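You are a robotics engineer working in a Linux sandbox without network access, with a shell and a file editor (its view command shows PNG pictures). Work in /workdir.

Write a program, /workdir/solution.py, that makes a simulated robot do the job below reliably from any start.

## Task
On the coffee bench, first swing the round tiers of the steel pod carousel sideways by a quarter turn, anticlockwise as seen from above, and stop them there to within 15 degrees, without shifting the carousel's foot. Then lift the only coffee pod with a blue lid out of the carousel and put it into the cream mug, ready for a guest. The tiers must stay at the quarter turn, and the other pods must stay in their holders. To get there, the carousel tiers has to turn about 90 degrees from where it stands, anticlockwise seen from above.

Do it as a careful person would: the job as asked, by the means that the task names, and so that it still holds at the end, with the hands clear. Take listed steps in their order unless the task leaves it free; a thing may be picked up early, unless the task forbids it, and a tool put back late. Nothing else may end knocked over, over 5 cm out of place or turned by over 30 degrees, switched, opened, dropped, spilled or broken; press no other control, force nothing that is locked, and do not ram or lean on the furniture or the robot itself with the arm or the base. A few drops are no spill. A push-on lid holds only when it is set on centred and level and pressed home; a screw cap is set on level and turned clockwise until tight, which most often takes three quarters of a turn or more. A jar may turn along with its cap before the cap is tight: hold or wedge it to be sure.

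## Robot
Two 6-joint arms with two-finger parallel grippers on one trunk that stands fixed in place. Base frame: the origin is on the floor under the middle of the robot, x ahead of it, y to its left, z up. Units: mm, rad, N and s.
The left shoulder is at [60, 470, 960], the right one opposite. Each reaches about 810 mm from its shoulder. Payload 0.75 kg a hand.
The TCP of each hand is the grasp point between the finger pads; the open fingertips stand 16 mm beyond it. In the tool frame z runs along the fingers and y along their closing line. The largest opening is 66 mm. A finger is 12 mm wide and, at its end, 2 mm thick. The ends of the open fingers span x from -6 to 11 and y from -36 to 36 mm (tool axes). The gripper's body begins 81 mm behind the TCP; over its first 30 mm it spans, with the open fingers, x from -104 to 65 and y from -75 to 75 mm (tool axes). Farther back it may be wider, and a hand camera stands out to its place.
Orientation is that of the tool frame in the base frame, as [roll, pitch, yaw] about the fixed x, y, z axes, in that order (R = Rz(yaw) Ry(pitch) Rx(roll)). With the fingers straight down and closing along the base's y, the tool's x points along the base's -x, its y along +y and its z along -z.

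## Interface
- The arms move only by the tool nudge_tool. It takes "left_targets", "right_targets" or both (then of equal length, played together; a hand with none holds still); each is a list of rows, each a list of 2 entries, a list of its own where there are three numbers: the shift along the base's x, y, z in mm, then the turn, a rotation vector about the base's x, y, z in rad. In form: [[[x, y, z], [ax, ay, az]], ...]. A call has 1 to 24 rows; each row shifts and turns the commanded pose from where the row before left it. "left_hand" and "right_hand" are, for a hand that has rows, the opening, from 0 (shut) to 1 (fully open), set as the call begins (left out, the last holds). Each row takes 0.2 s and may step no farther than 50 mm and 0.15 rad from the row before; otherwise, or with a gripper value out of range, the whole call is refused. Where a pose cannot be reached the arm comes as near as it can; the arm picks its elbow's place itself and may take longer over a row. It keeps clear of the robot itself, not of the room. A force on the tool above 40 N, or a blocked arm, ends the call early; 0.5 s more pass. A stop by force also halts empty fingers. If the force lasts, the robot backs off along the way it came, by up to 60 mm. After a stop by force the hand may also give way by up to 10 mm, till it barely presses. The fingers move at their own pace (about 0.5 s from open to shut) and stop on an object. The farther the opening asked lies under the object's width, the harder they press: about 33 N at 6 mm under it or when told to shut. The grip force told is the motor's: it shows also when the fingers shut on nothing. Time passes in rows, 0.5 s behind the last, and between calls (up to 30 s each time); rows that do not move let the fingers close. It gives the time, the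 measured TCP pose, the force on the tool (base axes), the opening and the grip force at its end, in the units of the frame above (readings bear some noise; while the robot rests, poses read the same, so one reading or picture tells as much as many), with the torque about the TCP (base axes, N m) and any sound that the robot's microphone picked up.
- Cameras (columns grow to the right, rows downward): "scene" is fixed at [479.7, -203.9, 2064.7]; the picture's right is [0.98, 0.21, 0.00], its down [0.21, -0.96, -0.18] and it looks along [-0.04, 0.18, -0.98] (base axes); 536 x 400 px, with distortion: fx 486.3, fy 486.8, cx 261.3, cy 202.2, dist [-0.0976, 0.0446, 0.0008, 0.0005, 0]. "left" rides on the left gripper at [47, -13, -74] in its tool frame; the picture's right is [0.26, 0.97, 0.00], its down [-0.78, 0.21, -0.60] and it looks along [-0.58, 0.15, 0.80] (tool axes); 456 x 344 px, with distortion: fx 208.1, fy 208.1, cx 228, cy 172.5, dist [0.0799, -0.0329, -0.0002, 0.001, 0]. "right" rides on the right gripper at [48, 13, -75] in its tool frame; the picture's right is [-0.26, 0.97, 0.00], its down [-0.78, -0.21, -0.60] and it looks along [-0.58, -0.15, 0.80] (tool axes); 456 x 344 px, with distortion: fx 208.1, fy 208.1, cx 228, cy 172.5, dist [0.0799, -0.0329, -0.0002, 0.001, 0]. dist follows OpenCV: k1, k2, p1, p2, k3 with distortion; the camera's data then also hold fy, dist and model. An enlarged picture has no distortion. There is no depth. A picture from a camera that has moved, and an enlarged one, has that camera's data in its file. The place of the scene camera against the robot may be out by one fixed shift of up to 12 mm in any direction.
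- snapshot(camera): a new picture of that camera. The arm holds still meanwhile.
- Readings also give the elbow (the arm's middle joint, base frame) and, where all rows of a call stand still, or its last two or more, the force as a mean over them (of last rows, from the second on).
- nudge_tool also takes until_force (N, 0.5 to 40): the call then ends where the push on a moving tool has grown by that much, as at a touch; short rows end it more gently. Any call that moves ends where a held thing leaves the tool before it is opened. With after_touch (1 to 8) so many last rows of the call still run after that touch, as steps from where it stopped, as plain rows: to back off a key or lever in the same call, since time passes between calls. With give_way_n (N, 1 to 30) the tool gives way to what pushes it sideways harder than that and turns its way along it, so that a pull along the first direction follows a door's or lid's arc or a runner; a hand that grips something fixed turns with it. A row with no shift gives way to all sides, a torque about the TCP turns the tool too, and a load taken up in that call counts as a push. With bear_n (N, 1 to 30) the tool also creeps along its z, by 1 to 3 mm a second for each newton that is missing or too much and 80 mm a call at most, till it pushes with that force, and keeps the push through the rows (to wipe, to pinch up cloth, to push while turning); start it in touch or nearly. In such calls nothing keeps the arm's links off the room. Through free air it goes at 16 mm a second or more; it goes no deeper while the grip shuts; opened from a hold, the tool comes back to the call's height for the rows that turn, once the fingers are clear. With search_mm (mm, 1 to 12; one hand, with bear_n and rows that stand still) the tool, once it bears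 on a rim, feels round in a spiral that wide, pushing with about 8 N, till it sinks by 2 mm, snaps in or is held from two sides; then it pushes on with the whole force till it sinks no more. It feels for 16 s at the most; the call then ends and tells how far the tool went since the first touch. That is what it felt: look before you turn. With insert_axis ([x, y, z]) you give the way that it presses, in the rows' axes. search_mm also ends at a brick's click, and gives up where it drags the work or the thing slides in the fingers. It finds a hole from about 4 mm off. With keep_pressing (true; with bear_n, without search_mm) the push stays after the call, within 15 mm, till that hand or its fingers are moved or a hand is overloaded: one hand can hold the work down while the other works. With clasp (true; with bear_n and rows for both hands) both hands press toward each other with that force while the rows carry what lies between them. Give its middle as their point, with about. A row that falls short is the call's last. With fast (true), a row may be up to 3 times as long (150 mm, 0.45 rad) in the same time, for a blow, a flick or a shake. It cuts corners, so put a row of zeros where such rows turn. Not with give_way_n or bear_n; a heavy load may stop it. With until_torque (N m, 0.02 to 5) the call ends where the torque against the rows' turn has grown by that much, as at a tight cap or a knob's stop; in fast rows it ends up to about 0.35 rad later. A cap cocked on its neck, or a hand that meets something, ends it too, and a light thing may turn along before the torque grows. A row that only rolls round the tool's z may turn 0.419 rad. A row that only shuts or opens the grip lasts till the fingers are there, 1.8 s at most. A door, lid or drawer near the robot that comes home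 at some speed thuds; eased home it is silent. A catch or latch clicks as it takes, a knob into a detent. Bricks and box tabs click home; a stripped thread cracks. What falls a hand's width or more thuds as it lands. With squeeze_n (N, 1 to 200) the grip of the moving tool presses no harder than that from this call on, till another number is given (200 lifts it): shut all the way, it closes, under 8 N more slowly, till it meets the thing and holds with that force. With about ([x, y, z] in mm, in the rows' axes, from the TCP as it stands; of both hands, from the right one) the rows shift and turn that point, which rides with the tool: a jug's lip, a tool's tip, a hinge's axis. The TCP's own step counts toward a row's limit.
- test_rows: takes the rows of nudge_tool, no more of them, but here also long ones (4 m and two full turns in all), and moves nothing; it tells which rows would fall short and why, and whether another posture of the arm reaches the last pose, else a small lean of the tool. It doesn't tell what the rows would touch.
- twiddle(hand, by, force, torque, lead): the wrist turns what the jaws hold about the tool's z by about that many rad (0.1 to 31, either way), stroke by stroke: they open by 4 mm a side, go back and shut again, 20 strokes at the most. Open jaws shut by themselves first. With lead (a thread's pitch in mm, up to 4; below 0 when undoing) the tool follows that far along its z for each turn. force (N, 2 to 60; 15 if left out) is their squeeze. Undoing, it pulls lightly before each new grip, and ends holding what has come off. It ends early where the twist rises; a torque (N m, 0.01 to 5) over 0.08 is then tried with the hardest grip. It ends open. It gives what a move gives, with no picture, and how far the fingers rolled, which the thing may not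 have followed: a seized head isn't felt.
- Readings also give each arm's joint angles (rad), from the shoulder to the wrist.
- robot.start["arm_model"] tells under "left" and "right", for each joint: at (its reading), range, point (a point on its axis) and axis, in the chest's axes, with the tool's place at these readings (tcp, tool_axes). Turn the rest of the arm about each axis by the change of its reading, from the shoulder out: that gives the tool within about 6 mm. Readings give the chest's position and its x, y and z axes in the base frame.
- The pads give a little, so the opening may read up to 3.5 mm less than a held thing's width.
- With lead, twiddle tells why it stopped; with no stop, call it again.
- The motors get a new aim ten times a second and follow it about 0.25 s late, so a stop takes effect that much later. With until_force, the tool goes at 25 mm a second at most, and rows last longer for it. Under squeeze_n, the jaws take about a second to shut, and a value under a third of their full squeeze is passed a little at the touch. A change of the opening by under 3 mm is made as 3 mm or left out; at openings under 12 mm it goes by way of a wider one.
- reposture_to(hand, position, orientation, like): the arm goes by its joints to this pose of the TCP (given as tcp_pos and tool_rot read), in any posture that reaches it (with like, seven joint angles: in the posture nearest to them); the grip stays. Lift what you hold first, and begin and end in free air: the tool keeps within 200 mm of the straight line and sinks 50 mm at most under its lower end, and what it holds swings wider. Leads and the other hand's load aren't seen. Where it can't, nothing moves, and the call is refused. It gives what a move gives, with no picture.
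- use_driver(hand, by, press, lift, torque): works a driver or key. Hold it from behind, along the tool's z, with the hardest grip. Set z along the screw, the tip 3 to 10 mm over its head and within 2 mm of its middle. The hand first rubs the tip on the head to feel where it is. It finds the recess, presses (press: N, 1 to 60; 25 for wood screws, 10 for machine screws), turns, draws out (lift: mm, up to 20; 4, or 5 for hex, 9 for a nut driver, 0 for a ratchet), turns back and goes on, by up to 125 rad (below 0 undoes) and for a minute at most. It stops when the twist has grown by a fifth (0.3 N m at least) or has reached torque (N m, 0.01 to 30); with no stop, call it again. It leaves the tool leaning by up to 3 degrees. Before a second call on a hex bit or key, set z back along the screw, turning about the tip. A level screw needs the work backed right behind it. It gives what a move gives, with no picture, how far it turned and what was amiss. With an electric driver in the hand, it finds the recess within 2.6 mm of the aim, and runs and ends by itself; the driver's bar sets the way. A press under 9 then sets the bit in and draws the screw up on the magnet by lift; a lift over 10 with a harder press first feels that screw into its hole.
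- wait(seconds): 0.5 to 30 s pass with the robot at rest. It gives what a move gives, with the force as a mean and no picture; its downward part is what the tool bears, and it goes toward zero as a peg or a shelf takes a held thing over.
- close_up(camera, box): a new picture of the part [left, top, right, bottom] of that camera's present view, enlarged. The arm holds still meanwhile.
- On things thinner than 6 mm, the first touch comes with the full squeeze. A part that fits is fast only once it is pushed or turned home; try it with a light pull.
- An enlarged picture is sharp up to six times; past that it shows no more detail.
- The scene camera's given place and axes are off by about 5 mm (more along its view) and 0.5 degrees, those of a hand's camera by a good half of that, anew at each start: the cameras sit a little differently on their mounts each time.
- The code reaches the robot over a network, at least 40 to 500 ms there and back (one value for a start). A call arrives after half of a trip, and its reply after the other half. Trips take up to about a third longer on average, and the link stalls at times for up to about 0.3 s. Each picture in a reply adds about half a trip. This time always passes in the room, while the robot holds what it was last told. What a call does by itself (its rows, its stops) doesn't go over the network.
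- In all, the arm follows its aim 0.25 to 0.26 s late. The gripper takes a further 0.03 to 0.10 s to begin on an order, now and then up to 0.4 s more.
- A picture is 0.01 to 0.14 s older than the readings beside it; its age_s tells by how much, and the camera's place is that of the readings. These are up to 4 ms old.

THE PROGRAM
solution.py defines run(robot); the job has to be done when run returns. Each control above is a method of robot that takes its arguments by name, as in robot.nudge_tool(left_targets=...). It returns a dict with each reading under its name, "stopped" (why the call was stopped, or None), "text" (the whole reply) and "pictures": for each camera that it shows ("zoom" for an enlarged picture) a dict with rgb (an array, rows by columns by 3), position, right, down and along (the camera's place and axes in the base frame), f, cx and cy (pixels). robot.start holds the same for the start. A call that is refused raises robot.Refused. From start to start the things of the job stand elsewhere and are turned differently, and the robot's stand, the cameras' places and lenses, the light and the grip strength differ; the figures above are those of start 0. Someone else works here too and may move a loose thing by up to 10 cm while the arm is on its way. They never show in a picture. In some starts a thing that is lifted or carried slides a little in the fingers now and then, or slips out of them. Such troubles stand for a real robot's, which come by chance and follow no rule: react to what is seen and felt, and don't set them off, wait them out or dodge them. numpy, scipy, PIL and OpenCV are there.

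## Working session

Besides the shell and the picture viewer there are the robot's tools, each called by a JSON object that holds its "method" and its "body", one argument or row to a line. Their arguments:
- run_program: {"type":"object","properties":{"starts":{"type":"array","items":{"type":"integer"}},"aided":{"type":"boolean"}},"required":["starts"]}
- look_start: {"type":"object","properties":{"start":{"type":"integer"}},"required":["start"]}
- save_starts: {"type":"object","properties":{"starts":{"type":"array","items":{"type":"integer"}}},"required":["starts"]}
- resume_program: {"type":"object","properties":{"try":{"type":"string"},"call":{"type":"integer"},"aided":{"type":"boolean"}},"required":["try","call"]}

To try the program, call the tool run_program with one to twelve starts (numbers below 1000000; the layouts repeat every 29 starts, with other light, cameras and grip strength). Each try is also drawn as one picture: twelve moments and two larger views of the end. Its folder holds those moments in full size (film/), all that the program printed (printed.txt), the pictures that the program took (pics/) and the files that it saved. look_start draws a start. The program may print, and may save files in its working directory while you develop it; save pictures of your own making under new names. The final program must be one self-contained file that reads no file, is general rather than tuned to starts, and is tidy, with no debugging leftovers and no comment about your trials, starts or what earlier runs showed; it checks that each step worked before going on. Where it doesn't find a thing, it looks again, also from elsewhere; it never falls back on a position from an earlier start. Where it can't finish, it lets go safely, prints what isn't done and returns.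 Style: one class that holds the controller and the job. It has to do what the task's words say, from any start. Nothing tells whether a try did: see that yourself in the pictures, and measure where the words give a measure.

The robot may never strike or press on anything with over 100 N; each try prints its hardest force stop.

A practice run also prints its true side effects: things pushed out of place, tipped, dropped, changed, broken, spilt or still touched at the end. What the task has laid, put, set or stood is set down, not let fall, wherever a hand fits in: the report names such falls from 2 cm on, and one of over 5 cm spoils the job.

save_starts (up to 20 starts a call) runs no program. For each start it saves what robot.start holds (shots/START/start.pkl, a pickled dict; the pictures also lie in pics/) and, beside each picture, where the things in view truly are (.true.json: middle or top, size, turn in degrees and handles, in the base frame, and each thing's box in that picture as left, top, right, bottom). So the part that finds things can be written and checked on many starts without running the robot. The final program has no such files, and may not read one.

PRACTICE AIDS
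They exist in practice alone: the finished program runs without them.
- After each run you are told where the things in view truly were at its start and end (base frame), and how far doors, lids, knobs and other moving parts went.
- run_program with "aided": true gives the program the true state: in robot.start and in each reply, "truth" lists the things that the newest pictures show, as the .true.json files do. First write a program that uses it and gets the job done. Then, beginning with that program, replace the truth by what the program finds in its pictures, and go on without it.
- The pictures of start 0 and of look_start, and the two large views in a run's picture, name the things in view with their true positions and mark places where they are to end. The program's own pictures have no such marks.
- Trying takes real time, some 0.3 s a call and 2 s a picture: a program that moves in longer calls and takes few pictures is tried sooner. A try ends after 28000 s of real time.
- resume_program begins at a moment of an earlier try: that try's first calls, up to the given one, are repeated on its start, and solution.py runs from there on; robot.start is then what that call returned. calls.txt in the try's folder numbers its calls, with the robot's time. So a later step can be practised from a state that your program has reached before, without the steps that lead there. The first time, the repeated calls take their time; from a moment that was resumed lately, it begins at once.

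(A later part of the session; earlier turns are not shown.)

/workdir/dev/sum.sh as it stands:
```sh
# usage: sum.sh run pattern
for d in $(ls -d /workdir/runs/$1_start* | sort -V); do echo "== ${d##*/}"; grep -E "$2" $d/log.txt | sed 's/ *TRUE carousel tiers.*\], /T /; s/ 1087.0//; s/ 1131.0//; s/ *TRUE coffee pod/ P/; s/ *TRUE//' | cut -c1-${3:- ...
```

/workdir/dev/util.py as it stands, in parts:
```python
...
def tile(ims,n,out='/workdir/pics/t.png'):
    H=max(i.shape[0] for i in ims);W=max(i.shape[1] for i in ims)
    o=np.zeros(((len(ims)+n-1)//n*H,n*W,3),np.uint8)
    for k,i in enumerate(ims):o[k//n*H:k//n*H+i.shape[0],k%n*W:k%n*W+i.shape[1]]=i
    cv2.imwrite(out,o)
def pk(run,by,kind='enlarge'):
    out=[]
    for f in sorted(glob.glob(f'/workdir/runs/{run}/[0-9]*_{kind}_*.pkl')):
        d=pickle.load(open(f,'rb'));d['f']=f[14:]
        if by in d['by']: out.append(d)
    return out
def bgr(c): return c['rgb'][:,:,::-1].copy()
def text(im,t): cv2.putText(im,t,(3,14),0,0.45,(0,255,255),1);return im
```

{"method": "run_program", "body": {
  "starts": [10,16,19,0,6,9],
  "aided": true
}}

```text
start 10: the program ran to its end; ended at 101 s after 80 calls; force stops 0; side effects: none; picture: runs/012_start10/film.png
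truly, at the start (base frame, mm): carousel tiers middle [520.0, 115.0, 1019.0], turned to 0.0 degrees (shut 0.0, open 360.0); coffee pod middle [550.0, 161.0, 1109.0], turned -30.0 degrees; mug middle [421.0, -55.0, 977.0], turned 93.0 degrees; large cup button middle [413.0, 270.0, 1158.0], slid to -0.0 (shut 0.0, open 3.0); brewer lid middle [469.0, 315.0, 1205.0], turned to -0.0 degrees (shut 0.0, open 80.0); toaster cancel button middle [410.0, -465.0, 968.0], slid to -0.0 (shut 0.0, open 2.0); toaster browning dial middle [407.0, -525.0, 968.0], turned to 100.0 degrees (shut 0.0, open 250.0); toaster lever middle [515.0, -495.0, 1053.0], slid to -0.0 (shut 0.0, open 76.0); toaster middle [532.0, -495.0, 1025.0], turned -90.0 degrees; brass weight middle [400.0, -290.0, 955.0], turned -90.0 degrees; coffee pod middle [472.0, 142.0, 977.0], turned 150.0 degrees; coffee pod middle [472.0, 87.0, 977.0], turned -150.0 degrees; pod coffee brewer middle [540.0, 315.0, 1076.0], turned -90.0 degrees; syrup pump middle [554.0, -15.0, 1276.0], slid to -0.0 (shut 0.0, open 20.0); coffee pod middle [520.0, 60.0, 977.0], turned -90.0 degrees; pod carousel middle [520.0, 115.0, 1037.0], turned -90.0 degrees
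truly, at the end (base frame, mm): carousel tiers middle [520.0, 115.0, 1019.0], turned to 90.9 degrees (shut 0.0, open 360.0); coffee pod middle [420.0, -67.0, 959.0], turned 13.0 degrees; mug middle [421.0, -55.0, 977.0], turned 93.0 degrees; large cup button middle [413.0, 270.0, 1158.0], slid to -0.0 (shut 0.0, open 3.0); toaster cancel button middle [410.0, -465.0, 968.0], slid to -0.0 (shut 0.0, open 2.0); toaster browning dial middle [407.0, -525.0, 968.0], turned to 100.0 degrees (shut 0.0, open 250.0); toaster lever middle [515.0, -495.0, 1053.0], slid to -0.0 (shut 0.0, open 76.0); brewer lid middle [469.0, 315.0, 1205.0], turned to -0.0 degrees (shut 0.0, open 80.0); toaster middle [532.0, -495.0, 1025.0], turned -90.0 degrees; coffee pod middle [492.0, 162.0, 977.0], turned 121.0 degrees; brass weight middle [400.0, -290.0, 955.0], turned -90.0 degrees; coffee pod middle [493.0, 67.0, 977.0], turned -119.0 degrees; pod carousel middle [520.0, 115.0, 1037.0], turned -90.0 degrees; coffee pod middle [547.0, 163.0, 977.0], turned 61.0 degrees; syrup pump middle [554.0, -15.0, 1276.0], slid to -0.0 (shut 0.0, open 20.0); coffee pod middle [548.0, 68.0, 977.0], turned -59.0 degrees
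truly, parts that move: carousel tiers turns from 0 (shut) to 360 (open) degrees: 0 at the start, 0 to 91.5 on the way, 90.9 at the end; large cup button slides from 0 (shut) to 3 (open) mm: -0 at the start, -0 to -0 on the way, -0 at the end; brewer lid turns from 0 (shut) to 80 (open) degrees: -0 at the start, -0 to -0 on the way, -0 at the end; toaster cancel button slides from 0 (shut) to 2 (open) mm: -0 at the start, -0 to -0 on the way, -0 at the end; toaster browning dial turns from 0 (shut) to 250 (open) degrees: 100 at the start, 100 to 100 on the way, 100 at the end; toaster lever slides from 0 (shut) to 76 (open) mm: -0 at the start, -0 to -0 on the way, -0 at the end; syrup pump slides from 0 (shut) to 20 (open) mm: -0 at the start, -0 to -0 on the way, -0 at the end

start 16: the program ran to its end; ended at 101 s after 71 calls; force stops 0; side effects: none; picture: runs/012_start16/film.png
truly, at the start (base frame, mm): carousel tiers middle [570.0, 65.0, 1019.0], turned to 0.0 degrees (shut 0.0, open 360.0); coffee pod middle [600.0, 111.0, 1109.0], turned -30.0 degrees; mug middle [458.0, -82.0, 977.0], turned -19.0 degrees; large cup button middle [463.0, 220.0, 1158.0], slid to -0.0 (shut 0.0, open 3.0); toaster cancel button middle [460.0, -515.0, 968.0], slid to -0.0 (shut 0.0, open 2.0); toaster browning dial middle [457.0, -575.0, 968.0], turned to 100.0 degrees (shut 0.0, open 250.0); small cup button middle [463.0, 310.0, 1158.0], slid to -0.0 (shut 0.0, open 3.0); toaster lever middle [565.0, -545.0, 1053.0], slid to -0.0 (shut 0.0, open 76.0); brewer lid middle [519.0, 265.0, 1205.0], turned to -0.0 degrees (shut 0.0, open 80.0); toaster middle [582.0, -545.0, 1025.0], turned -90.0 degrees; coffee pod middle [522.0, 92.0, 977.0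], turned 150.0 degrees; coffee pod middle [522.0, 37.0, 977.0], turned -150.0 degrees; painted glass bowl middle [620.0, -290.0, 993.0], turned -90.0 degrees; pod coffee brewer middle [590.0, 265.0, 1076.0], turned -90.0 degrees; syrup pump middle [604.0, -65.0, 1276.0], slid to -0.0 (shut 0.0, open 20.0); coffee pod middle [570.0, 10.0, 977.0], turned -90.0 degrees
truly, at the end (base frame, mm): carousel tiers middle [570.0, 65.0, 1019.0], turned to 92.2 degrees (shut 0.0, open 360.0); coffee pod middle [438.0, -71.0, 959.0], turned 9.0 degrees; mug middle [458.0, -82.0, 977.0], turned -19.0 degrees; large cup button middle [463.0, 220.0, 1158.0], slid to -0.0 (shut 0.0, open 3.0); toaster cancel button middle [460.0, -515.0, 968.0], slid to -0.0 (shut 0.0, open 2.0); toaster browning dial middle [457.0, -575.0, 968.0], turned to 100.0 degrees (shut 0.0, open 250.0); small cup button middle [463.0, 310.0, 1158.0], slid to -0.0 (shut 0.0, open 3.0); brewer lid middle [519.0, 265.0, 1205.0], turned to -0.0 degrees (shut 0.0, open 80.0); toaster lever middle [565.0, -545.0, 1053.0], slid to -0.0 (shut 0.0, open 76.0); coffee pod middle [541.0, 112.0, 977.0], turned 122.0 degrees; coffee pod middle [544.0, 16.0, 977.0], turned -118.0 degrees; toaster middle [582.0, -545.0, 1025.0], turned -90.0 degrees; syrup pump middle [604.0, -65.0, 1276.0], slid to -0.0 (shut 0.0, open 20.0); coffee pod middle [596.0, 114.0, 977.0], turned 62.0 degrees; pod carousel middle [570.0, 65.0, 1037.0], turned -90.0 degrees; coffee pod middle [599.0, 18.0, 977.0], turned -58.0 degrees
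truly, parts that move: carousel tiers turns from 0 (shut) to 360 (open) degrees: 0 at the start, 0 to 92.2 on the way, 92.2 at the end; large cup button slides from 0 (shut) to 3 (open) mm: -0 at the start, -0 to -0 on the way, -0 at the end; toaster cancel button slides from 0 (shut) to 2 (open) mm: -0 at the start, -0 to -0 on the way, -0 at the end; toaster browning dial turns from 0 (shut) to 250 (open) degrees: 100 at the start, 100 to 100 on the way, 100 at the end; small cup button slides from 0 (shut) to 3 (open) mm: -0 at the start, -0 to -0 on the way, -0 at the end; toaster lever slides from 0 (shut) to 76 (open) mm: -0 at the start, -0 to -0 on the way, -0 at the end; brewer lid turns from 0 (shut) to 80 (open) degrees: -0 at the start, -0 to -0 on the way, -0 at the end; syrup pump slides from 0 (shut) to 20 (open) mm: -0 at the start, -0 to -0 on the way, -0 at the end

start 19: the program ran to its end; ended at 131 s after 90 calls; force stops 0; side effects: none; picture: runs/012_start19/film.png
truly, at the start (base frame, mm): carousel tiers middle [620.0, 65.0, 1019.0], turned to 0.0 degrees (shut 0.0, open 360.0); coffee pod middle [650.0, 111.0, 1109.0], turned -30.0 degrees; mug middle [487.0, -119.0, 977.0], turned 115.0 degrees; toaster cancel button middle [510.0, -515.0, 968.0], slid to -0.0 (shut 0.0, open 2.0); toaster browning dial middle [507.0, -575.0, 968.0], turned to 100.0 degrees (shut 0.0, open 250.0); brass weight middle [500.0, -340.0, 955.0], turned -90.0 degrees; sugar packet dish middle [550.0, 435.0, 960.0], turned -90.0 degrees; sugar packet middle [550.0, 435.0, 948.0], turned -82.0 degrees; toaster lever middle [615.0, -545.0, 1053.0], slid to -0.0 (shut 0.0, open 76.0); brewer lid middle [569.0, 265.0, 1205.0],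 turned to -0.0 degrees (shut 0.0, open 80.0); toaster middle [632.0, -545.0, 1025.0], turned -90.0 degrees; pod coffee brewer middle [640.0, 265.0, 1076.0], turned -90.0 degrees; painted glass bowl middle [670.0, -290.0, 993.0], turned -90.0 degrees
truly, at the end (base frame, mm): carousel tiers middle [620.0, 65.0, 1019.0], turned to 91.7 degrees (shut 0.0, open 360.0); coffee pod middle [485.0, -130.0, 961.0], turned 5.0 degrees; mug middle [488.0, -119.0, 977.0], turned 115.0 degrees; brewer lid middle [569.0, 265.0, 1205.0], turned to -0.0 degrees (shut 0.0, open 80.0); coffee pod middle [591.0, 112.0, 977.0], turned 122.0 degrees; toaster cancel button middle [510.0, -515.0, 968.0], slid to -0.0 (shut 0.0, open 2.0); coffee pod middle [594.0, 17.0, 977.0], turned -118.0 degrees; toaster browning dial middle [507.0, -575.0, 968.0], turned to 100.0 degrees (shut 0.0, open 250.0); brass weight middle [500.0, -340.0, 955.0], turned -90.0 degrees; syrup pump middle [654.0, -65.0, 1276.0], slid to -0.0 (shut 0.0, open 20.0); coffee pod middle [646.0, 113.0, 977.0], turned 62.0 degrees; pod carousel middle [620.0, 65.0, 1037.0], turned -90.0 degrees; coffee pod middle [649.0, 18.0, 977.0], turned -58.0 degrees; toaster lever middle [615.0, -545.0, 1053.0], slid to -0.0 (shut 0.0, open 76.0); pod coffee brewer middle [640.0, 265.0, 1076.0], turned -90.0 degrees; coffee pod middle [675.0, 67.0, 977.0], turned 2.0 degrees
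truly, parts that move: carousel tiers turns from 0 (shut) to 360 (open) degrees: 0 at the start, 0 to 91.7 on the way, 91.7 at the end; toaster cancel button slides from 0 (shut) to 2 (open) mm: -0 at the start, -0 to -0 on the way, -0 at the end; toaster browning dial turns from 0 (shut) to 250 (open) degrees: 100 at the start, 100 to 100 on the way, 100 at the end; toaster lever slides from 0 (shut) to 76 (open) mm: -0 at the start, -0 to -0 on the way, -0 at the end; brewer lid turns from 0 (shut) to 80 (open) degrees: -0 at the start, -0 to -0 on the way, -0 at the end; syrup pump slides from 0 (shut) to 20 (open) mm: -0 at the start, -0 to -0 on the way, -0 at the end

start 0: the program ran to its end; ended at 164 s after 95 calls; force stops 0; side effects: none; picture: runs/012_start0/film.png
truly, at the start (base frame, mm): carousel tiers middle [620.0, 15.0, 1019.0], turned to 0.0 degrees (shut 0.0, open 360.0); coffee pod middle [650.0, 61.0, 1109.0], turned -30.0 degrees; mug middle [490.0, -137.0, 977.0], turned 178.0 degrees; small cup button middle [513.0, 260.0, 1158.0], slid to -0.0 (shut 0.0, open 3.0); toaster cancel button middle [510.0, -565.0, 968.0], slid to -0.0 (shut 0.0, open 2.0); brass weight middle [500.0, -390.0, 955.0], turned -90.0 degrees; toaster browning dial middle [507.0, -625.0, 968.0], turned to 100.0 degrees (shut 0.0, open 250.0); sugar packet dish middle [550.0, 385.0, 960.0], turned -90.0 degrees; sugar packet middle [550.0, 385.0, 948.0], turned -82.0 degrees; toaster lever middle [615.0, -595.0, 1053.0], slid to -0.0 (shut 0.0, open 76.0); brewer lid middle [569.0, 215.0, 1205.0], turned to -0.0 degrees (shut 0.0, open 80.0); toaster middle [632.0, -595.0, 1025.0], turned -90.0 degrees; painted glass bowl middle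 [670.0, -340.0, 993.0], turned -90.0 degrees
truly, at the end (base frame, mm): carousel tiers middle [620.0, 15.0, 1019.0], turned to 89.9 degrees (shut 0.0, open 360.0); coffee pod middle [510.0, -140.0, 959.0], turned 8.0 degrees; mug middle [490.0, -137.0, 977.0], turned 178.0 degrees; brewer lid middle [569.0, 215.0, 1205.0], turned to -0.0 degrees (shut 0.0, open 80.0); small cup button middle [513.0, 260.0, 1158.0], slid to -0.0 (shut 0.0, open 3.0); coffee pod middle [593.0, 63.0, 977.0], turned 120.0 degrees; coffee pod middle [592.0, -33.0, 977.0], turned -120.0 degrees; syrup pump middle [654.0, -115.0, 1276.0], slid to -0.0 (shut 0.0, open 20.0); pod carousel middle [620.0, 15.0, 1037.0], turned -90.0 degrees; coffee pod middle [648.0, 63.0, 977.0], turned 60.0 degrees; coffee pod middle [647.0, -33.0, 977.0], turned -60.0 degrees; brass weight middle [500.0, -390.0, 955.0], turned -90.0 degrees; syrup bottle middle [670.0, -115.0, 1077.0], turned -90.0 degrees; coffee pod middle [675.0, 15.0, 977.0], turned 0.0 degrees; toaster browning dial middle [507.0, -625.0, 968.0], turned to 100.0 degrees (shut 0.0, open 250.0); pod coffee brewer middle [640.0, 215.0, 1076.0], turned -90.0 degrees
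truly, parts that move: carousel tiers turns from 0 (shut) to 360 (open) degrees: 0 at the start, 0 to 90.1 on the way, 89.9 at the end; small cup button slides from 0 (shut) to 3 (open) mm: -0 at the start, -0 to -0 on the way, -0 at the end; toaster cancel button slides from 0 (shut) to 2 (open) mm: -0 at the start, -0 to -0 on the way, -0 at the end; toaster browning dial turns from 0 (shut) to 250 (open) degrees: 100 at the start, 100 to 100 on the way, 100 at the end; toaster lever slides from 0 (shut) to 76 (open) mm: -0 at the start, -0 to -0 on the way, -0 at the end; brewer lid turns from 0 (shut) to 80 (open) degrees: -0 at the start, -0 to -0 on the way, -0 at the end; syrup pump slides from 0 (shut) to 20 (open) mm: -0 at the start, -0 to -0 on the way, -0 at the end; large cup button slides from 0 (shut) to 3 (open) mm: -0 at the start, -0 to -0 on the way, -0 at the end

start 6: the program ran to its end; ended at 83 s after 69 calls; force stops 0; side effects: none; picture: runs/012_start6/film.png
truly, at the start (base frame, mm): carousel tiers middle [570.0, 65.0, 1019.0], turned to 0.0 degrees (shut 0.0, open 360.0); coffee pod middle [600.0, 111.0, 1109.0], turned -30.0 degrees; mug middle [433.0, -106.0, 977.0], turned -129.0 degrees; large cup button middle [463.0, 220.0, 1158.0], slid to -0.0 (shut 0.0, open 3.0); small cup button middle [463.0, 310.0, 1158.0], slid to -0.0 (shut 0.0, open 3.0); brewer lid middle [519.0, 265.0, 1205.0], turned to -0.0 degrees (shut 0.0, open 80.0); toaster cancel button middle [460.0, -515.0, 968.0], slid to -0.0 (shut 0.0, open 2.0); toaster browning dial middle [457.0, -575.0, 968.0], turned to 100.0 degrees (shut 0.0, open 250.0); brass weight middle [450.0, -340.0, 955.0], turned -90.0 degrees; toaster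 lever middle [565.0, -545.0, 1053.0], slid to -0.0 (shut 0.0, open 76.0); toaster middle [582.0, -545.0, 1025.0], turned -90.0 degrees; coffee pod middle [522.0, 92.0, 977.0], turned 150.0 degrees; pod coffee brewer middle [590.0, 265.0, 1076.0], turned -90.0 degrees; coffee pod middle [522.0, 37.0, 977.0], turned -150.0 degrees; brewer water tank middle [681.0, 265.0, 1132.0], turned -90.0 degrees; coffee pod middle [570.0, 10.0, 977.0], turned -90.0 degrees
truly, at the end (base frame, mm): carousel tiers middle [570.0, 65.0, 1019.0], turned to 88.3 degrees (shut 0.0, open 360.0); coffee pod middle [438.0, -87.0, 959.0], turned 13.0 degrees; mug middle [433.0, -106.0, 977.0], turned -129.0 degrees; large cup button middle [463.0, 220.0, 1158.0], slid to -0.0 (shut 0.0, open 3.0); toaster cancel button middle [460.0, -515.0, 968.0], slid to -0.0 (shut 0.0, open 2.0); brewer lid middle [519.0, 265.0, 1205.0], turned to -0.0 degrees (shut 0.0, open 80.0); small cup button middle [463.0, 310.0, 1158.0], slid to -0.0 (shut 0.0, open 3.0); toaster browning dial middle [457.0, -575.0, 968.0], turned to 100.0 degrees (shut 0.0, open 250.0); brass weight middle [450.0, -340.0, 955.0], turned -90.0 degrees; coffee pod middle [544.0, 113.0, 977.0], turned 118.0 degrees; toaster lever middle [565.0, -545.0, 1053.0], slid to -0.0 (shut 0.0, open 76.0); coffee pod middle [541.0, 18.0, 977.0], turned -122.0 degrees; syrup pump middle [604.0, -65.0, 1276.0], slid to -0.0 (shut 0.0, open 20.0); toaster middle [582.0, -545.0, 1025.0], turned -90.0 degrees; pod carousel middle [570.0, 65.0, 1037.0], turned -90.0 degrees; coffee pod middle [599.0, 112.0, 977.0], turned 58.0 degrees
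truly, parts that move: carousel tiers turns from 0 (shut) to 360 (open) degrees: 0 at the start, 0 to 88.3 on the way, 88.3 at the end; large cup button slides from 0 (shut) to 3 (open) mm: -0 at the start, -0 to -0 on the way, -0 at the end; small cup button slides from 0 (shut) to 3 (open) mm: -0 at the start, -0 to -0 on the way, -0 at the end; brewer lid turns from 0 (shut) to 80 (open) degrees: -0 at the start, -0 to -0 on the way, -0 at the end; toaster cancel button slides from 0 (shut) to 2 (open) mm: -0 at the start, -0 to -0 on the way, -0 at the end; toaster browning dial turns from 0 (shut) to 250 (open) degrees: 100 at the start, 100 to 100 on the way, 100 at the end; toaster lever slides from 0 (shut) to 76 (open) mm: -0 at the start, -0 to -0 on the way, -0 at the end; syrup pump slides from 0 (shut) to 20 (open) mm: -0 at the start, -0 to -0 on the way, -0 at the end

start 9: the program ran to its end; ended at 110 s after 88 calls; force stops 0; side effects: none; picture: runs/012_start9/film.png
truly, at the start (base frame, mm): carousel tiers middle [570.0, 65.0, 1019.0], turned to 0.0 degrees (shut 0.0, open 360.0); coffee pod middle [600.0, 111.0, 1109.0], turned -30.0 degrees; mug middle [441.0, -119.0, 977.0], turned 178.0 degrees; toaster cancel button middle [460.0, -515.0, 968.0], slid to -0.0 (shut 0.0, open 2.0); toaster browning dial middle [457.0, -575.0, 968.0], turned to 100.0 degrees (shut 0.0, open 250.0); sugar packet dish middle [500.0, 435.0, 960.0], turned -90.0 degrees; sugar packet middle [500.0, 435.0, 948.0], turned -82.0 degrees; brass weight middle [450.0, -340.0, 955.0], turned -90.0 degrees; toaster lever middle [565.0, -545.0, 1053.0], slid to -0.0 (shut 0.0, open 76.0); brewer lid middle [519.0, 265.0, 1205.0], turned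 to -0.0 degrees (shut 0.0, open 80.0); toaster middle [582.0, -545.0, 1025.0], turned -90.0 degrees; pod coffee brewer middle [590.0, 265.0, 1076.0], turned -90.0 degrees; dark roast pouch middle [680.0, 435.0, 1065.0], turned -80.0 degrees; painted glass bowl middle [620.0, -290.0, 993.0], turned -90.0 degrees; brewer water tank middle [681.0, 265.0, 1132.0], turned -90.0 degrees
truly, at the end (base frame, mm): carousel tiers middle [570.0, 65.0, 1019.0], turned to 91.1 degrees (shut 0.0, open 360.0); coffee pod middle [457.0, -116.0, 959.0], turned 4.0 degrees; mug middle [441.0, -119.0, 977.0], turned 178.0 degrees; toaster cancel button middle [460.0, -515.0, 968.0], slid to -0.0 (shut 0.0, open 2.0); toaster browning dial middle [457.0, -575.0, 968.0], turned to 100.0 degrees (shut 0.0, open 250.0); brewer lid middle [519.0, 265.0, 1205.0], turned to -0.0 degrees (shut 0.0, open 80.0); brass weight middle [450.0, -340.0, 955.0], turned -90.0 degrees; toaster lever middle [565.0, -545.0, 1053.0], slid to -0.0 (shut 0.0, open 76.0); coffee pod middle [542.0, 112.0, 977.0], turned 121.0 degrees; coffee pod middle [543.0, 17.0, 977.0], turned -119.0 degrees; syrup pump middle [604.0, -65.0, 1276.0], slid to -0.0 (shut 0.0, open 20.0); toaster middle [582.0, -545.0, 1025.0], turned -90.0 degrees; coffee pod middle [597.0, 113.0, 977.0], turned 61.0 degrees; pod carousel middle [570.0, 65.0, 1037.0], turned -90.0 degrees; coffee pod middle [598.0, 18.0, 977.0], turned -59.0 degrees; syrup bottle middle [620.0, -65.0, 1077.0], turned -90.0 degrees
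truly, parts that move: carousel tiers turns from 0 (shut) to 360 (open) degrees: 0 at the start, 0 to 91.4 on the way, 91.1 at the end; toaster cancel button slides from 0 (shut) to 2 (open) mm: -0 at the start, -0 to -0 on the way, -0 at the end; toaster browning dial turns from 0 (shut) to 250 (open) degrees: 100 at the start, 100 to 100 on the way, 100 at the end; toaster lever slides from 0 (shut) to 76 (open) mm: -0 at the start, -0 to -0 on the way, -0 at the end; brewer lid turns from 0 (shut) to 80 (open) degrees: -0 at the start, -0 to -0 on the way, -0 at the end; syrup pump slides from 0 (shut) to 20 (open) mm: -0 at the start, -0 to -0 on the way, -0 at the end
```

```bash
cd /workdir && sh dev/sum.sh 012 "STEP|sight_mug|sight_lid|plan_carry|TRUE mug" 150; cat runs/012_start*/printed.txt
```

```text
== 012_start0
 mug ([509.0, -138.0, 977.0], 0)
STEP use right
#8 sight_lid -> True offset [11.3 15.8 -4.2] lean [3.0 1.2 0.0]
STEP stroke 176.00 48.00 -1.00
STEP stroke 176.00 48.00 -4.00
STEP stroke 176.00 48.00 -7.00
STEP stroke 189.82 34.18 -7.00
#55 plan_carry -> (left 78)
STEP use left
STEP gauge_mug 78
#62 sight_mug -> True 0.46 change [7.9 13.2 7.3]
#65 sight_mug -> True 0.29 change [6.4 1.2 -2.0]
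STEP pick [562.9 33.0] 78
#69 sight_lid -> True offset [10.6 12.6 -2.2] lean [0.8 -1.4 0.0]
#71 sight_lid -> True offset [10.9 15.1 -2.6] lean [0.6 -1.3 0.0]
STEP deliver 78 [14.3 14.4 5.2]
#84 sight_mug -> True 0.22 change [-2.8 1.4 0.1] err [-2.3 1.1 -1.4]
#86 sight_mug -> True 0.15 change [-1.9 1.7 0.7] err [-2.3 0.8 -0.3]
STEP release
== 012_start6
 mug ([445.0, -91.0, 977.0], 0)
STEP use left
#8 sight_lid -> True offset [-10.0 8.8 -2.6] lean [-0.1 -1.2 0.0]
STEP stroke 176.00 48.00 -1.00
STEP stroke 176.00 48.00 -1.00
#33 plan_carry -> (left 62)
STEP use left
STEP gauge_mug 62
#37 sight_mug -> True 0.62 change [4.5 -2.5 -1.0]
#40 sight_mug -> True 0.49 change [-1.4 -2.1 -0.2]
STEP pick [534.3 93.1] 62
#44 sight_lid -> True offset [-8.3 8.0 -1.5] lean [0.189 -0.687 -0.003]
#46 sight_lid -> True offset [-8.3 6.6 -1.4] lean [0.279 -0.657 -0.003]
STEP deliver 62 [-6.9 4.2 -3.8]
#58 sight_mug -> True 0.13 change [2.1 -1.1 -1.0] err [1.5 -2.2 -0.1]
#60 sight_mug -> True 0.28 change [0.6 -1.0 0.3] err [-0.5 -1.2 0.7]
STEP release
== 012_start9
 mug ([460.0, -120.0, 977.0], 0)
STEP use left
#8 sight_lid -> True offset [-4.2 15.7 -1.6] lean [0.9 -1.6 0.0]
STEP stroke 176.00 48.00 -1.00
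STEP stroke 176.00 48.00 -1.00
STEP stroke 204.18 19.82 -1.00
STEP stroke 203.98 20.02 -4.00
#51 plan_carry -> (left 62)
STEP use left
STEP gauge_mug 62
#56 sight_mug -> True 0.54 change [1.6 -3.8 7.3]
#59 sight_mug -> True 0.43 change [-0.1 0.1 -1.1]
STEP pick [529.3 83.9] 62
#63 sight_lid -> True offset [-4.4 14.5 -3.7] lean [0.8 -1.8 0.0]
#65 sight_lid -> True offset [-4.6 14.4 -4.0] lean [0.9 -1.7 0.0]
STEP deliver 62 [-2.7 12.1 4.6]
#77 sight_mug -> True 0.18 change [-2.5 0.2 1.3] err [-4.3 1.9 2.9]
#79 sight_mug -> True 0.30 change [0.059 -0.673 -0.851] err [-1.9 0.2 1.0]
STEP release
== 012_start10
 mug ([422.0, -74.0, 977.0], 0)
STEP use left
#8 sight_lid -> True offset [5.1 -0.6 8.3] lean [-0.7 2.4 0.0]
STEP stroke 176.00 48.00 -1.00
STEP stroke 176.00 48.00 -1.00
STEP stroke 178.94 45.06 -4.00
#43 plan_carry -> (left 50)
STEP use left
STEP gauge_mug 50
#48 sight_mug -> True 0.61 change [-3.5 -2.4 -3.5]
#50 sight_mug -> True 0.51 change [-0.791 0.606 0.453]
STEP pick [469.3 143.2] 50
#54 sight_lid -> True offset [3.8 1.7 10.7] lean [-0.2 2.6 0.0]
#56 sight_lid -> True offset [4.4 0.2 9.5] lean [-0.8 2.7 -0.0]
STEP deliver 50 [0.8 -2.4 5.2]
#68 sight_mug -> True 0.15 change [5.1 -4.6 -3.3] err [4.0 -3.3 -1.8]
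#70 sight_mug -> True 0.28 change [-0.236 -0.192 -0.175] err [-1.2 1.8 2.0]
STEP release
== 012_start16
 mug ([440.0, -76.0, 977.0], 0)
STEP use left
#8 sight_lid -> True offset [7.5 2.2 -8.1] lean [-1.6 -2.6 0.0]
STEP stroke 176.00 48.00 -1.00
STEP stroke 177.60 46.40 -1.00
#34 plan_carry -> (left 62)
STEP use left
STEP gauge_mug 62
#38 sight_mug -> True 0.56 change [1.1 0.2 2.8]
#40 sight_mug -> True 0.38 change [1.8 0.9 -0.9]
STEP pick [523.0 99.4] 62
#44 sight_lid -> True offset [9.2 4.6 -7.5] lean [-1.3 -3.3 -0.0]
#46 sight_lid -> True offset [7.4 3.6 -7.5] lean [-1.2 -3.0 -0.0]
STEP deliver 62 [10.4 3.4 -6.2]
#59 sight_mug -> True 0.12 change [2.0 -0.9 -0.9] err [2.8 0.2 2.2]
#61 sight_mug -> True 0.24 change [0.7 -2.2 -1.5] err [0.8 -0.9 1.8]
STEP release
== 012_start19
 mug ([495.0, -136.0, 977.0], 0)
STEP use left
#9 sight_lid -> True offset [-10.7 -8.6 2.4] lean [2.9 -0.3 0.0]
STEP stroke 176.00 48.00 -1.00
STEP stroke 176.00 48.00 -4.00
STEP stroke 184.88 39.12 -4.00
STEP stroke 195.02 28.98 -7.00
#52 plan_carry -> (left 70)
STEP use left
STEP gauge_mug 70
#57 sight_mug -> True 0.58 change [3.8 -0.8 -6.3]
#60 sight_mug -> True 0.30 change [-2.8 -2.6 4.2]
STEP pick [579.5 99.2] 70
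#64 sight_lid -> True offset [-10.1 -10.7 1.8] lean [3.0 1.0 -0.0]
#66 sight_lid -> True offset [-10.2 -11.4 2.3] lean [3.1 0.7 -0.0]
STEP deliver 70 [-9.7 -12.1 0.2]
#79 sight_mug -> True 0.11 change [-5.3 1.9 -0.2] err [-4.5 3.1 1.6]
#81 sight_mug -> True 0.19 change [-1.4 0.7 1.3] err [-0.6 1.6 2.1]
STEP release
 mug ([496.0, -136.0, 977.0], 0)
```

```bash
cd /workdir && cat > /tmp/a.py <<'E'
import sys;sys.path.insert(0,'dev')
from util import *
ims=[]
for s in (0,19,10):
    for d in pk(f'012_start{s}','sight_mug'):
        if 'calibrate_mount' in d['by']: continue
        ims.append(text(cv2.resize(bgr(d['cam']),None,fx=.8,fy=.8),d['f'][4:20]))
tile(ims,4)
E
python3 /tmp/a.py; tail -32 runs/012_start19/log.txt | cut -c1-150
```

```text
  #75 t113 l 10 [473.3 -115.4 1107.2] e [-3.0 1.9 -3.4] h-54/t70/r0 s553 F19 w47.1/10 
      TRUE coffee pod ([478.0, -113.0, 1085.0], 2)
  #76 t115 l 4 [492.2 -137.3 1088.8] e [1.2 0.2 -0.8] h-54/t70/r0 s566 F32 w47.1/10 
      TRUE coffee pod ([497.0, -135.0, 1067.0], 4)
  #77 t116 l 4 [491.3 -137.5 1068.5] e [0.3 0.0 -5.1] h-54/t70/r0 s584 F9 w47.1/10 
      TRUE coffee pod ([496.0, -134.0, 1047.0], 3)
  #78 t118 l 2 [491.2 -137.7 1070.8] e [0.2 -0.2 -2.8] h-54/t70/r0 s580 F8 w47.1/10 
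      TRUE coffee pod ([496.0, -135.0, 1049.0], 3)
      TRUE coffee pod ([496.0, -135.0, 1050.0], 3)
#79 match -> ([486.2 -136.4 1025.0] 0.11)
#79 match -> ([486.2 -136.4 1025.0] 0.11)
#79 sight_mug -> True 0.11 change [-5.3 1.9 -0.2] err [-4.5 3.1 1.6]
  #80 t120 l 3 [491.2 -137.4 1062.8] e [0.2 0.1 3.2] h-54/t70/r0 s580 F35 w47.1/10 
      TRUE coffee pod ([496.0, -135.0, 1041.0], 4)
#81 match -> ([490.1 -137.6 1026.6] 0.18)
#81 match -> ([490.1 -137.6 1026.6] 0.19)
#81 sight_mug -> True 0.19 change [-1.4 0.7 1.3] err [-0.6 1.6 2.1]
  #82 t122 l 5 [489.1 -136.6 1043.9] e [-1.9 0.9 -1.7] h-54/t70/r0 s576 F4 w47.1/10 
      TRUE coffee pod ([494.0, -134.0, 1022.0], 3)
STEP release
  #83 t123 l 1 [489.1 -136.6 1043.7] e [-1.9 0.9 -1.9] h-54/t70/r0 s570 F5 w57.0/0 
      TRUE coffee pod ([485.0, -130.0, 961.0], 5)
      TRUE mug ([496.0, -136.0, 977.0], 0)
  #84 t125 l 5 [488.8 -137.6 1084.6] e [0.7 -4.1 4.0] h-54/t70/r0 s570 F9 w57.0/0 
  #85 t127 l 4 [449.0 -82.0 1120.7] e [-0.9 -1.1 5.1] h-54/t70/r0 s581 F25 w57.0/0 
  #86 t129 l 7 [386.0 91.5 1182.2] e [0.5 0.6 10.2] h-20/t60/r0 s532 F17 w57.0/0 
#88 match -> ([501.5 -126.2 1025.0] 0.58)
#88 find_mug -> [501.5 -126.2 1025.0]
#89 find_label -> [520.9 -132.2 1131.0]
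#89 find_label -> [491.3 -121.5 974.0]
#90 find_label -> [491.9 -121.0 974.0]
#90 find_pod -> [491.9 -121.0 974.0]
```

View /workdir/pics/t.png

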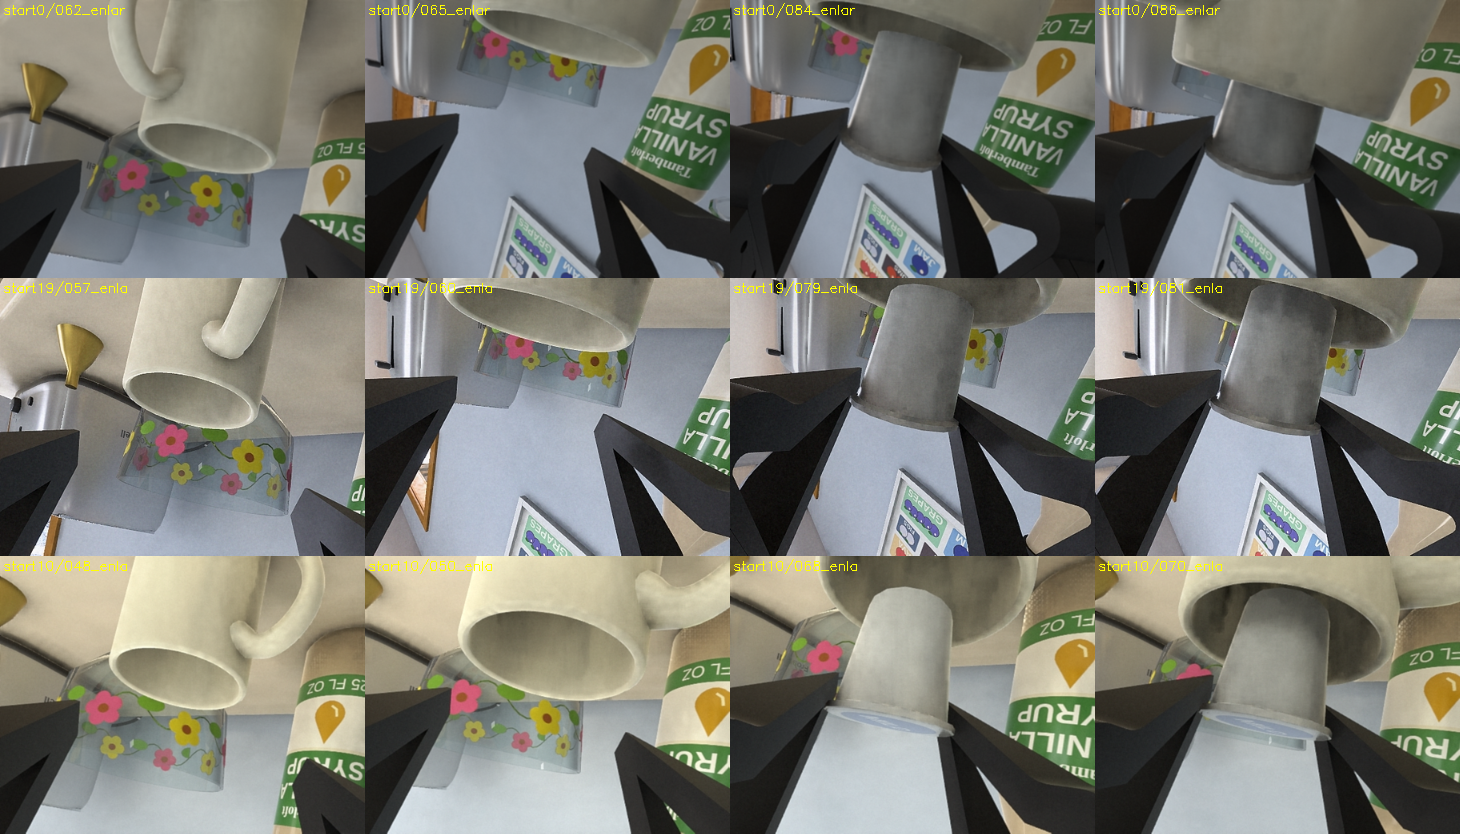

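View /workdir/runs/012_start19/film.png

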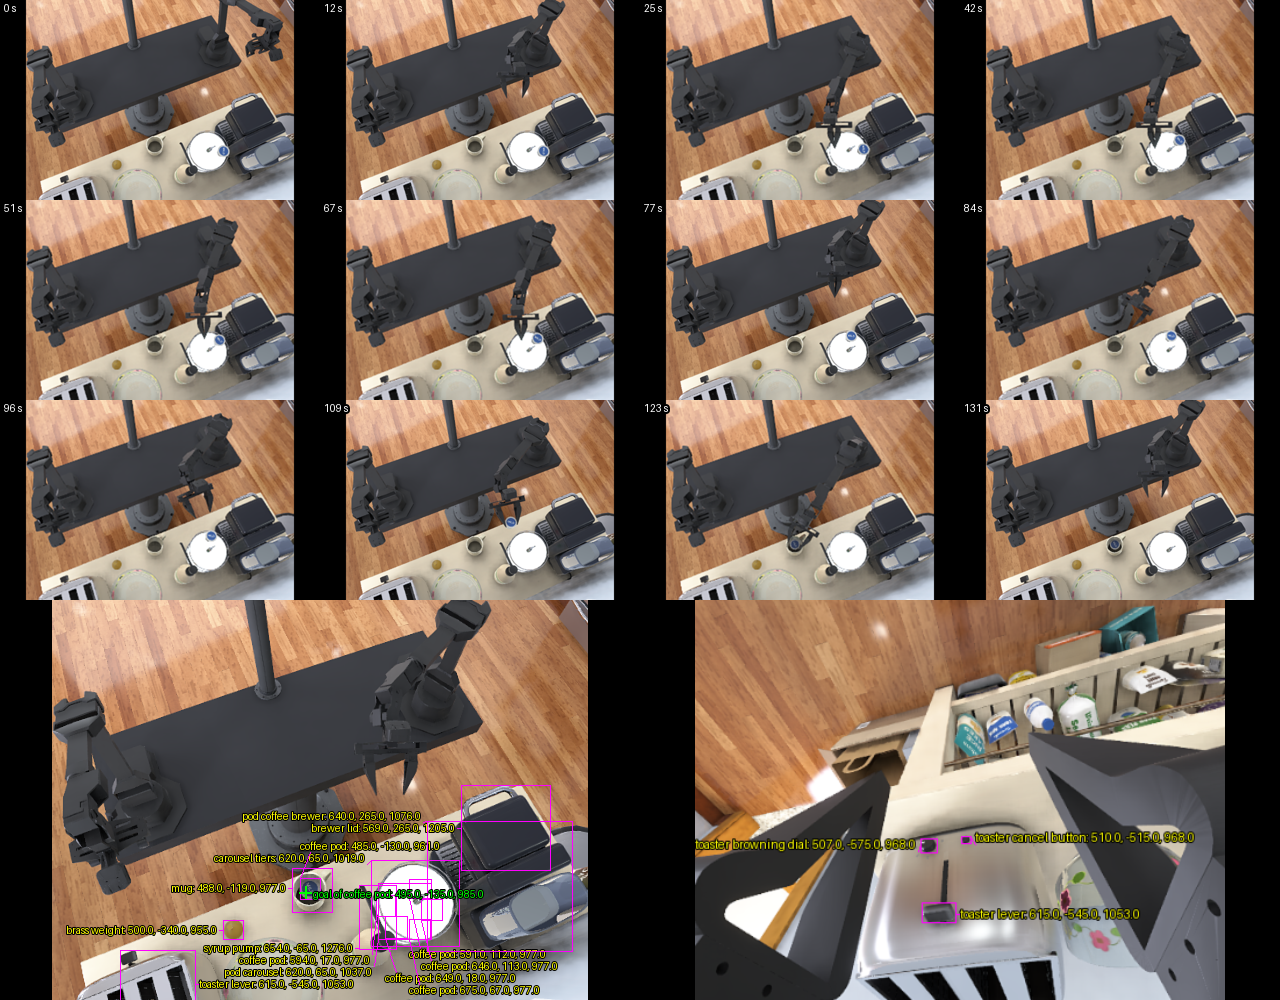

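```bash
cd /workdir && cat > /tmp/a.py <<'E'
import sys;sys.path.insert(0,'dev')
from util import *
ims=[]
for s in (0,19,10,6,9,16):
    L=pk(f'012_start{s}','find_carousel')
    for d in L[-1:]:
        ims.append(text(bgr(d['cam']),d['f'][4:20]))
tile(ims,3)
E
python3 /tmp/a.py
```

```text
(no output)
```

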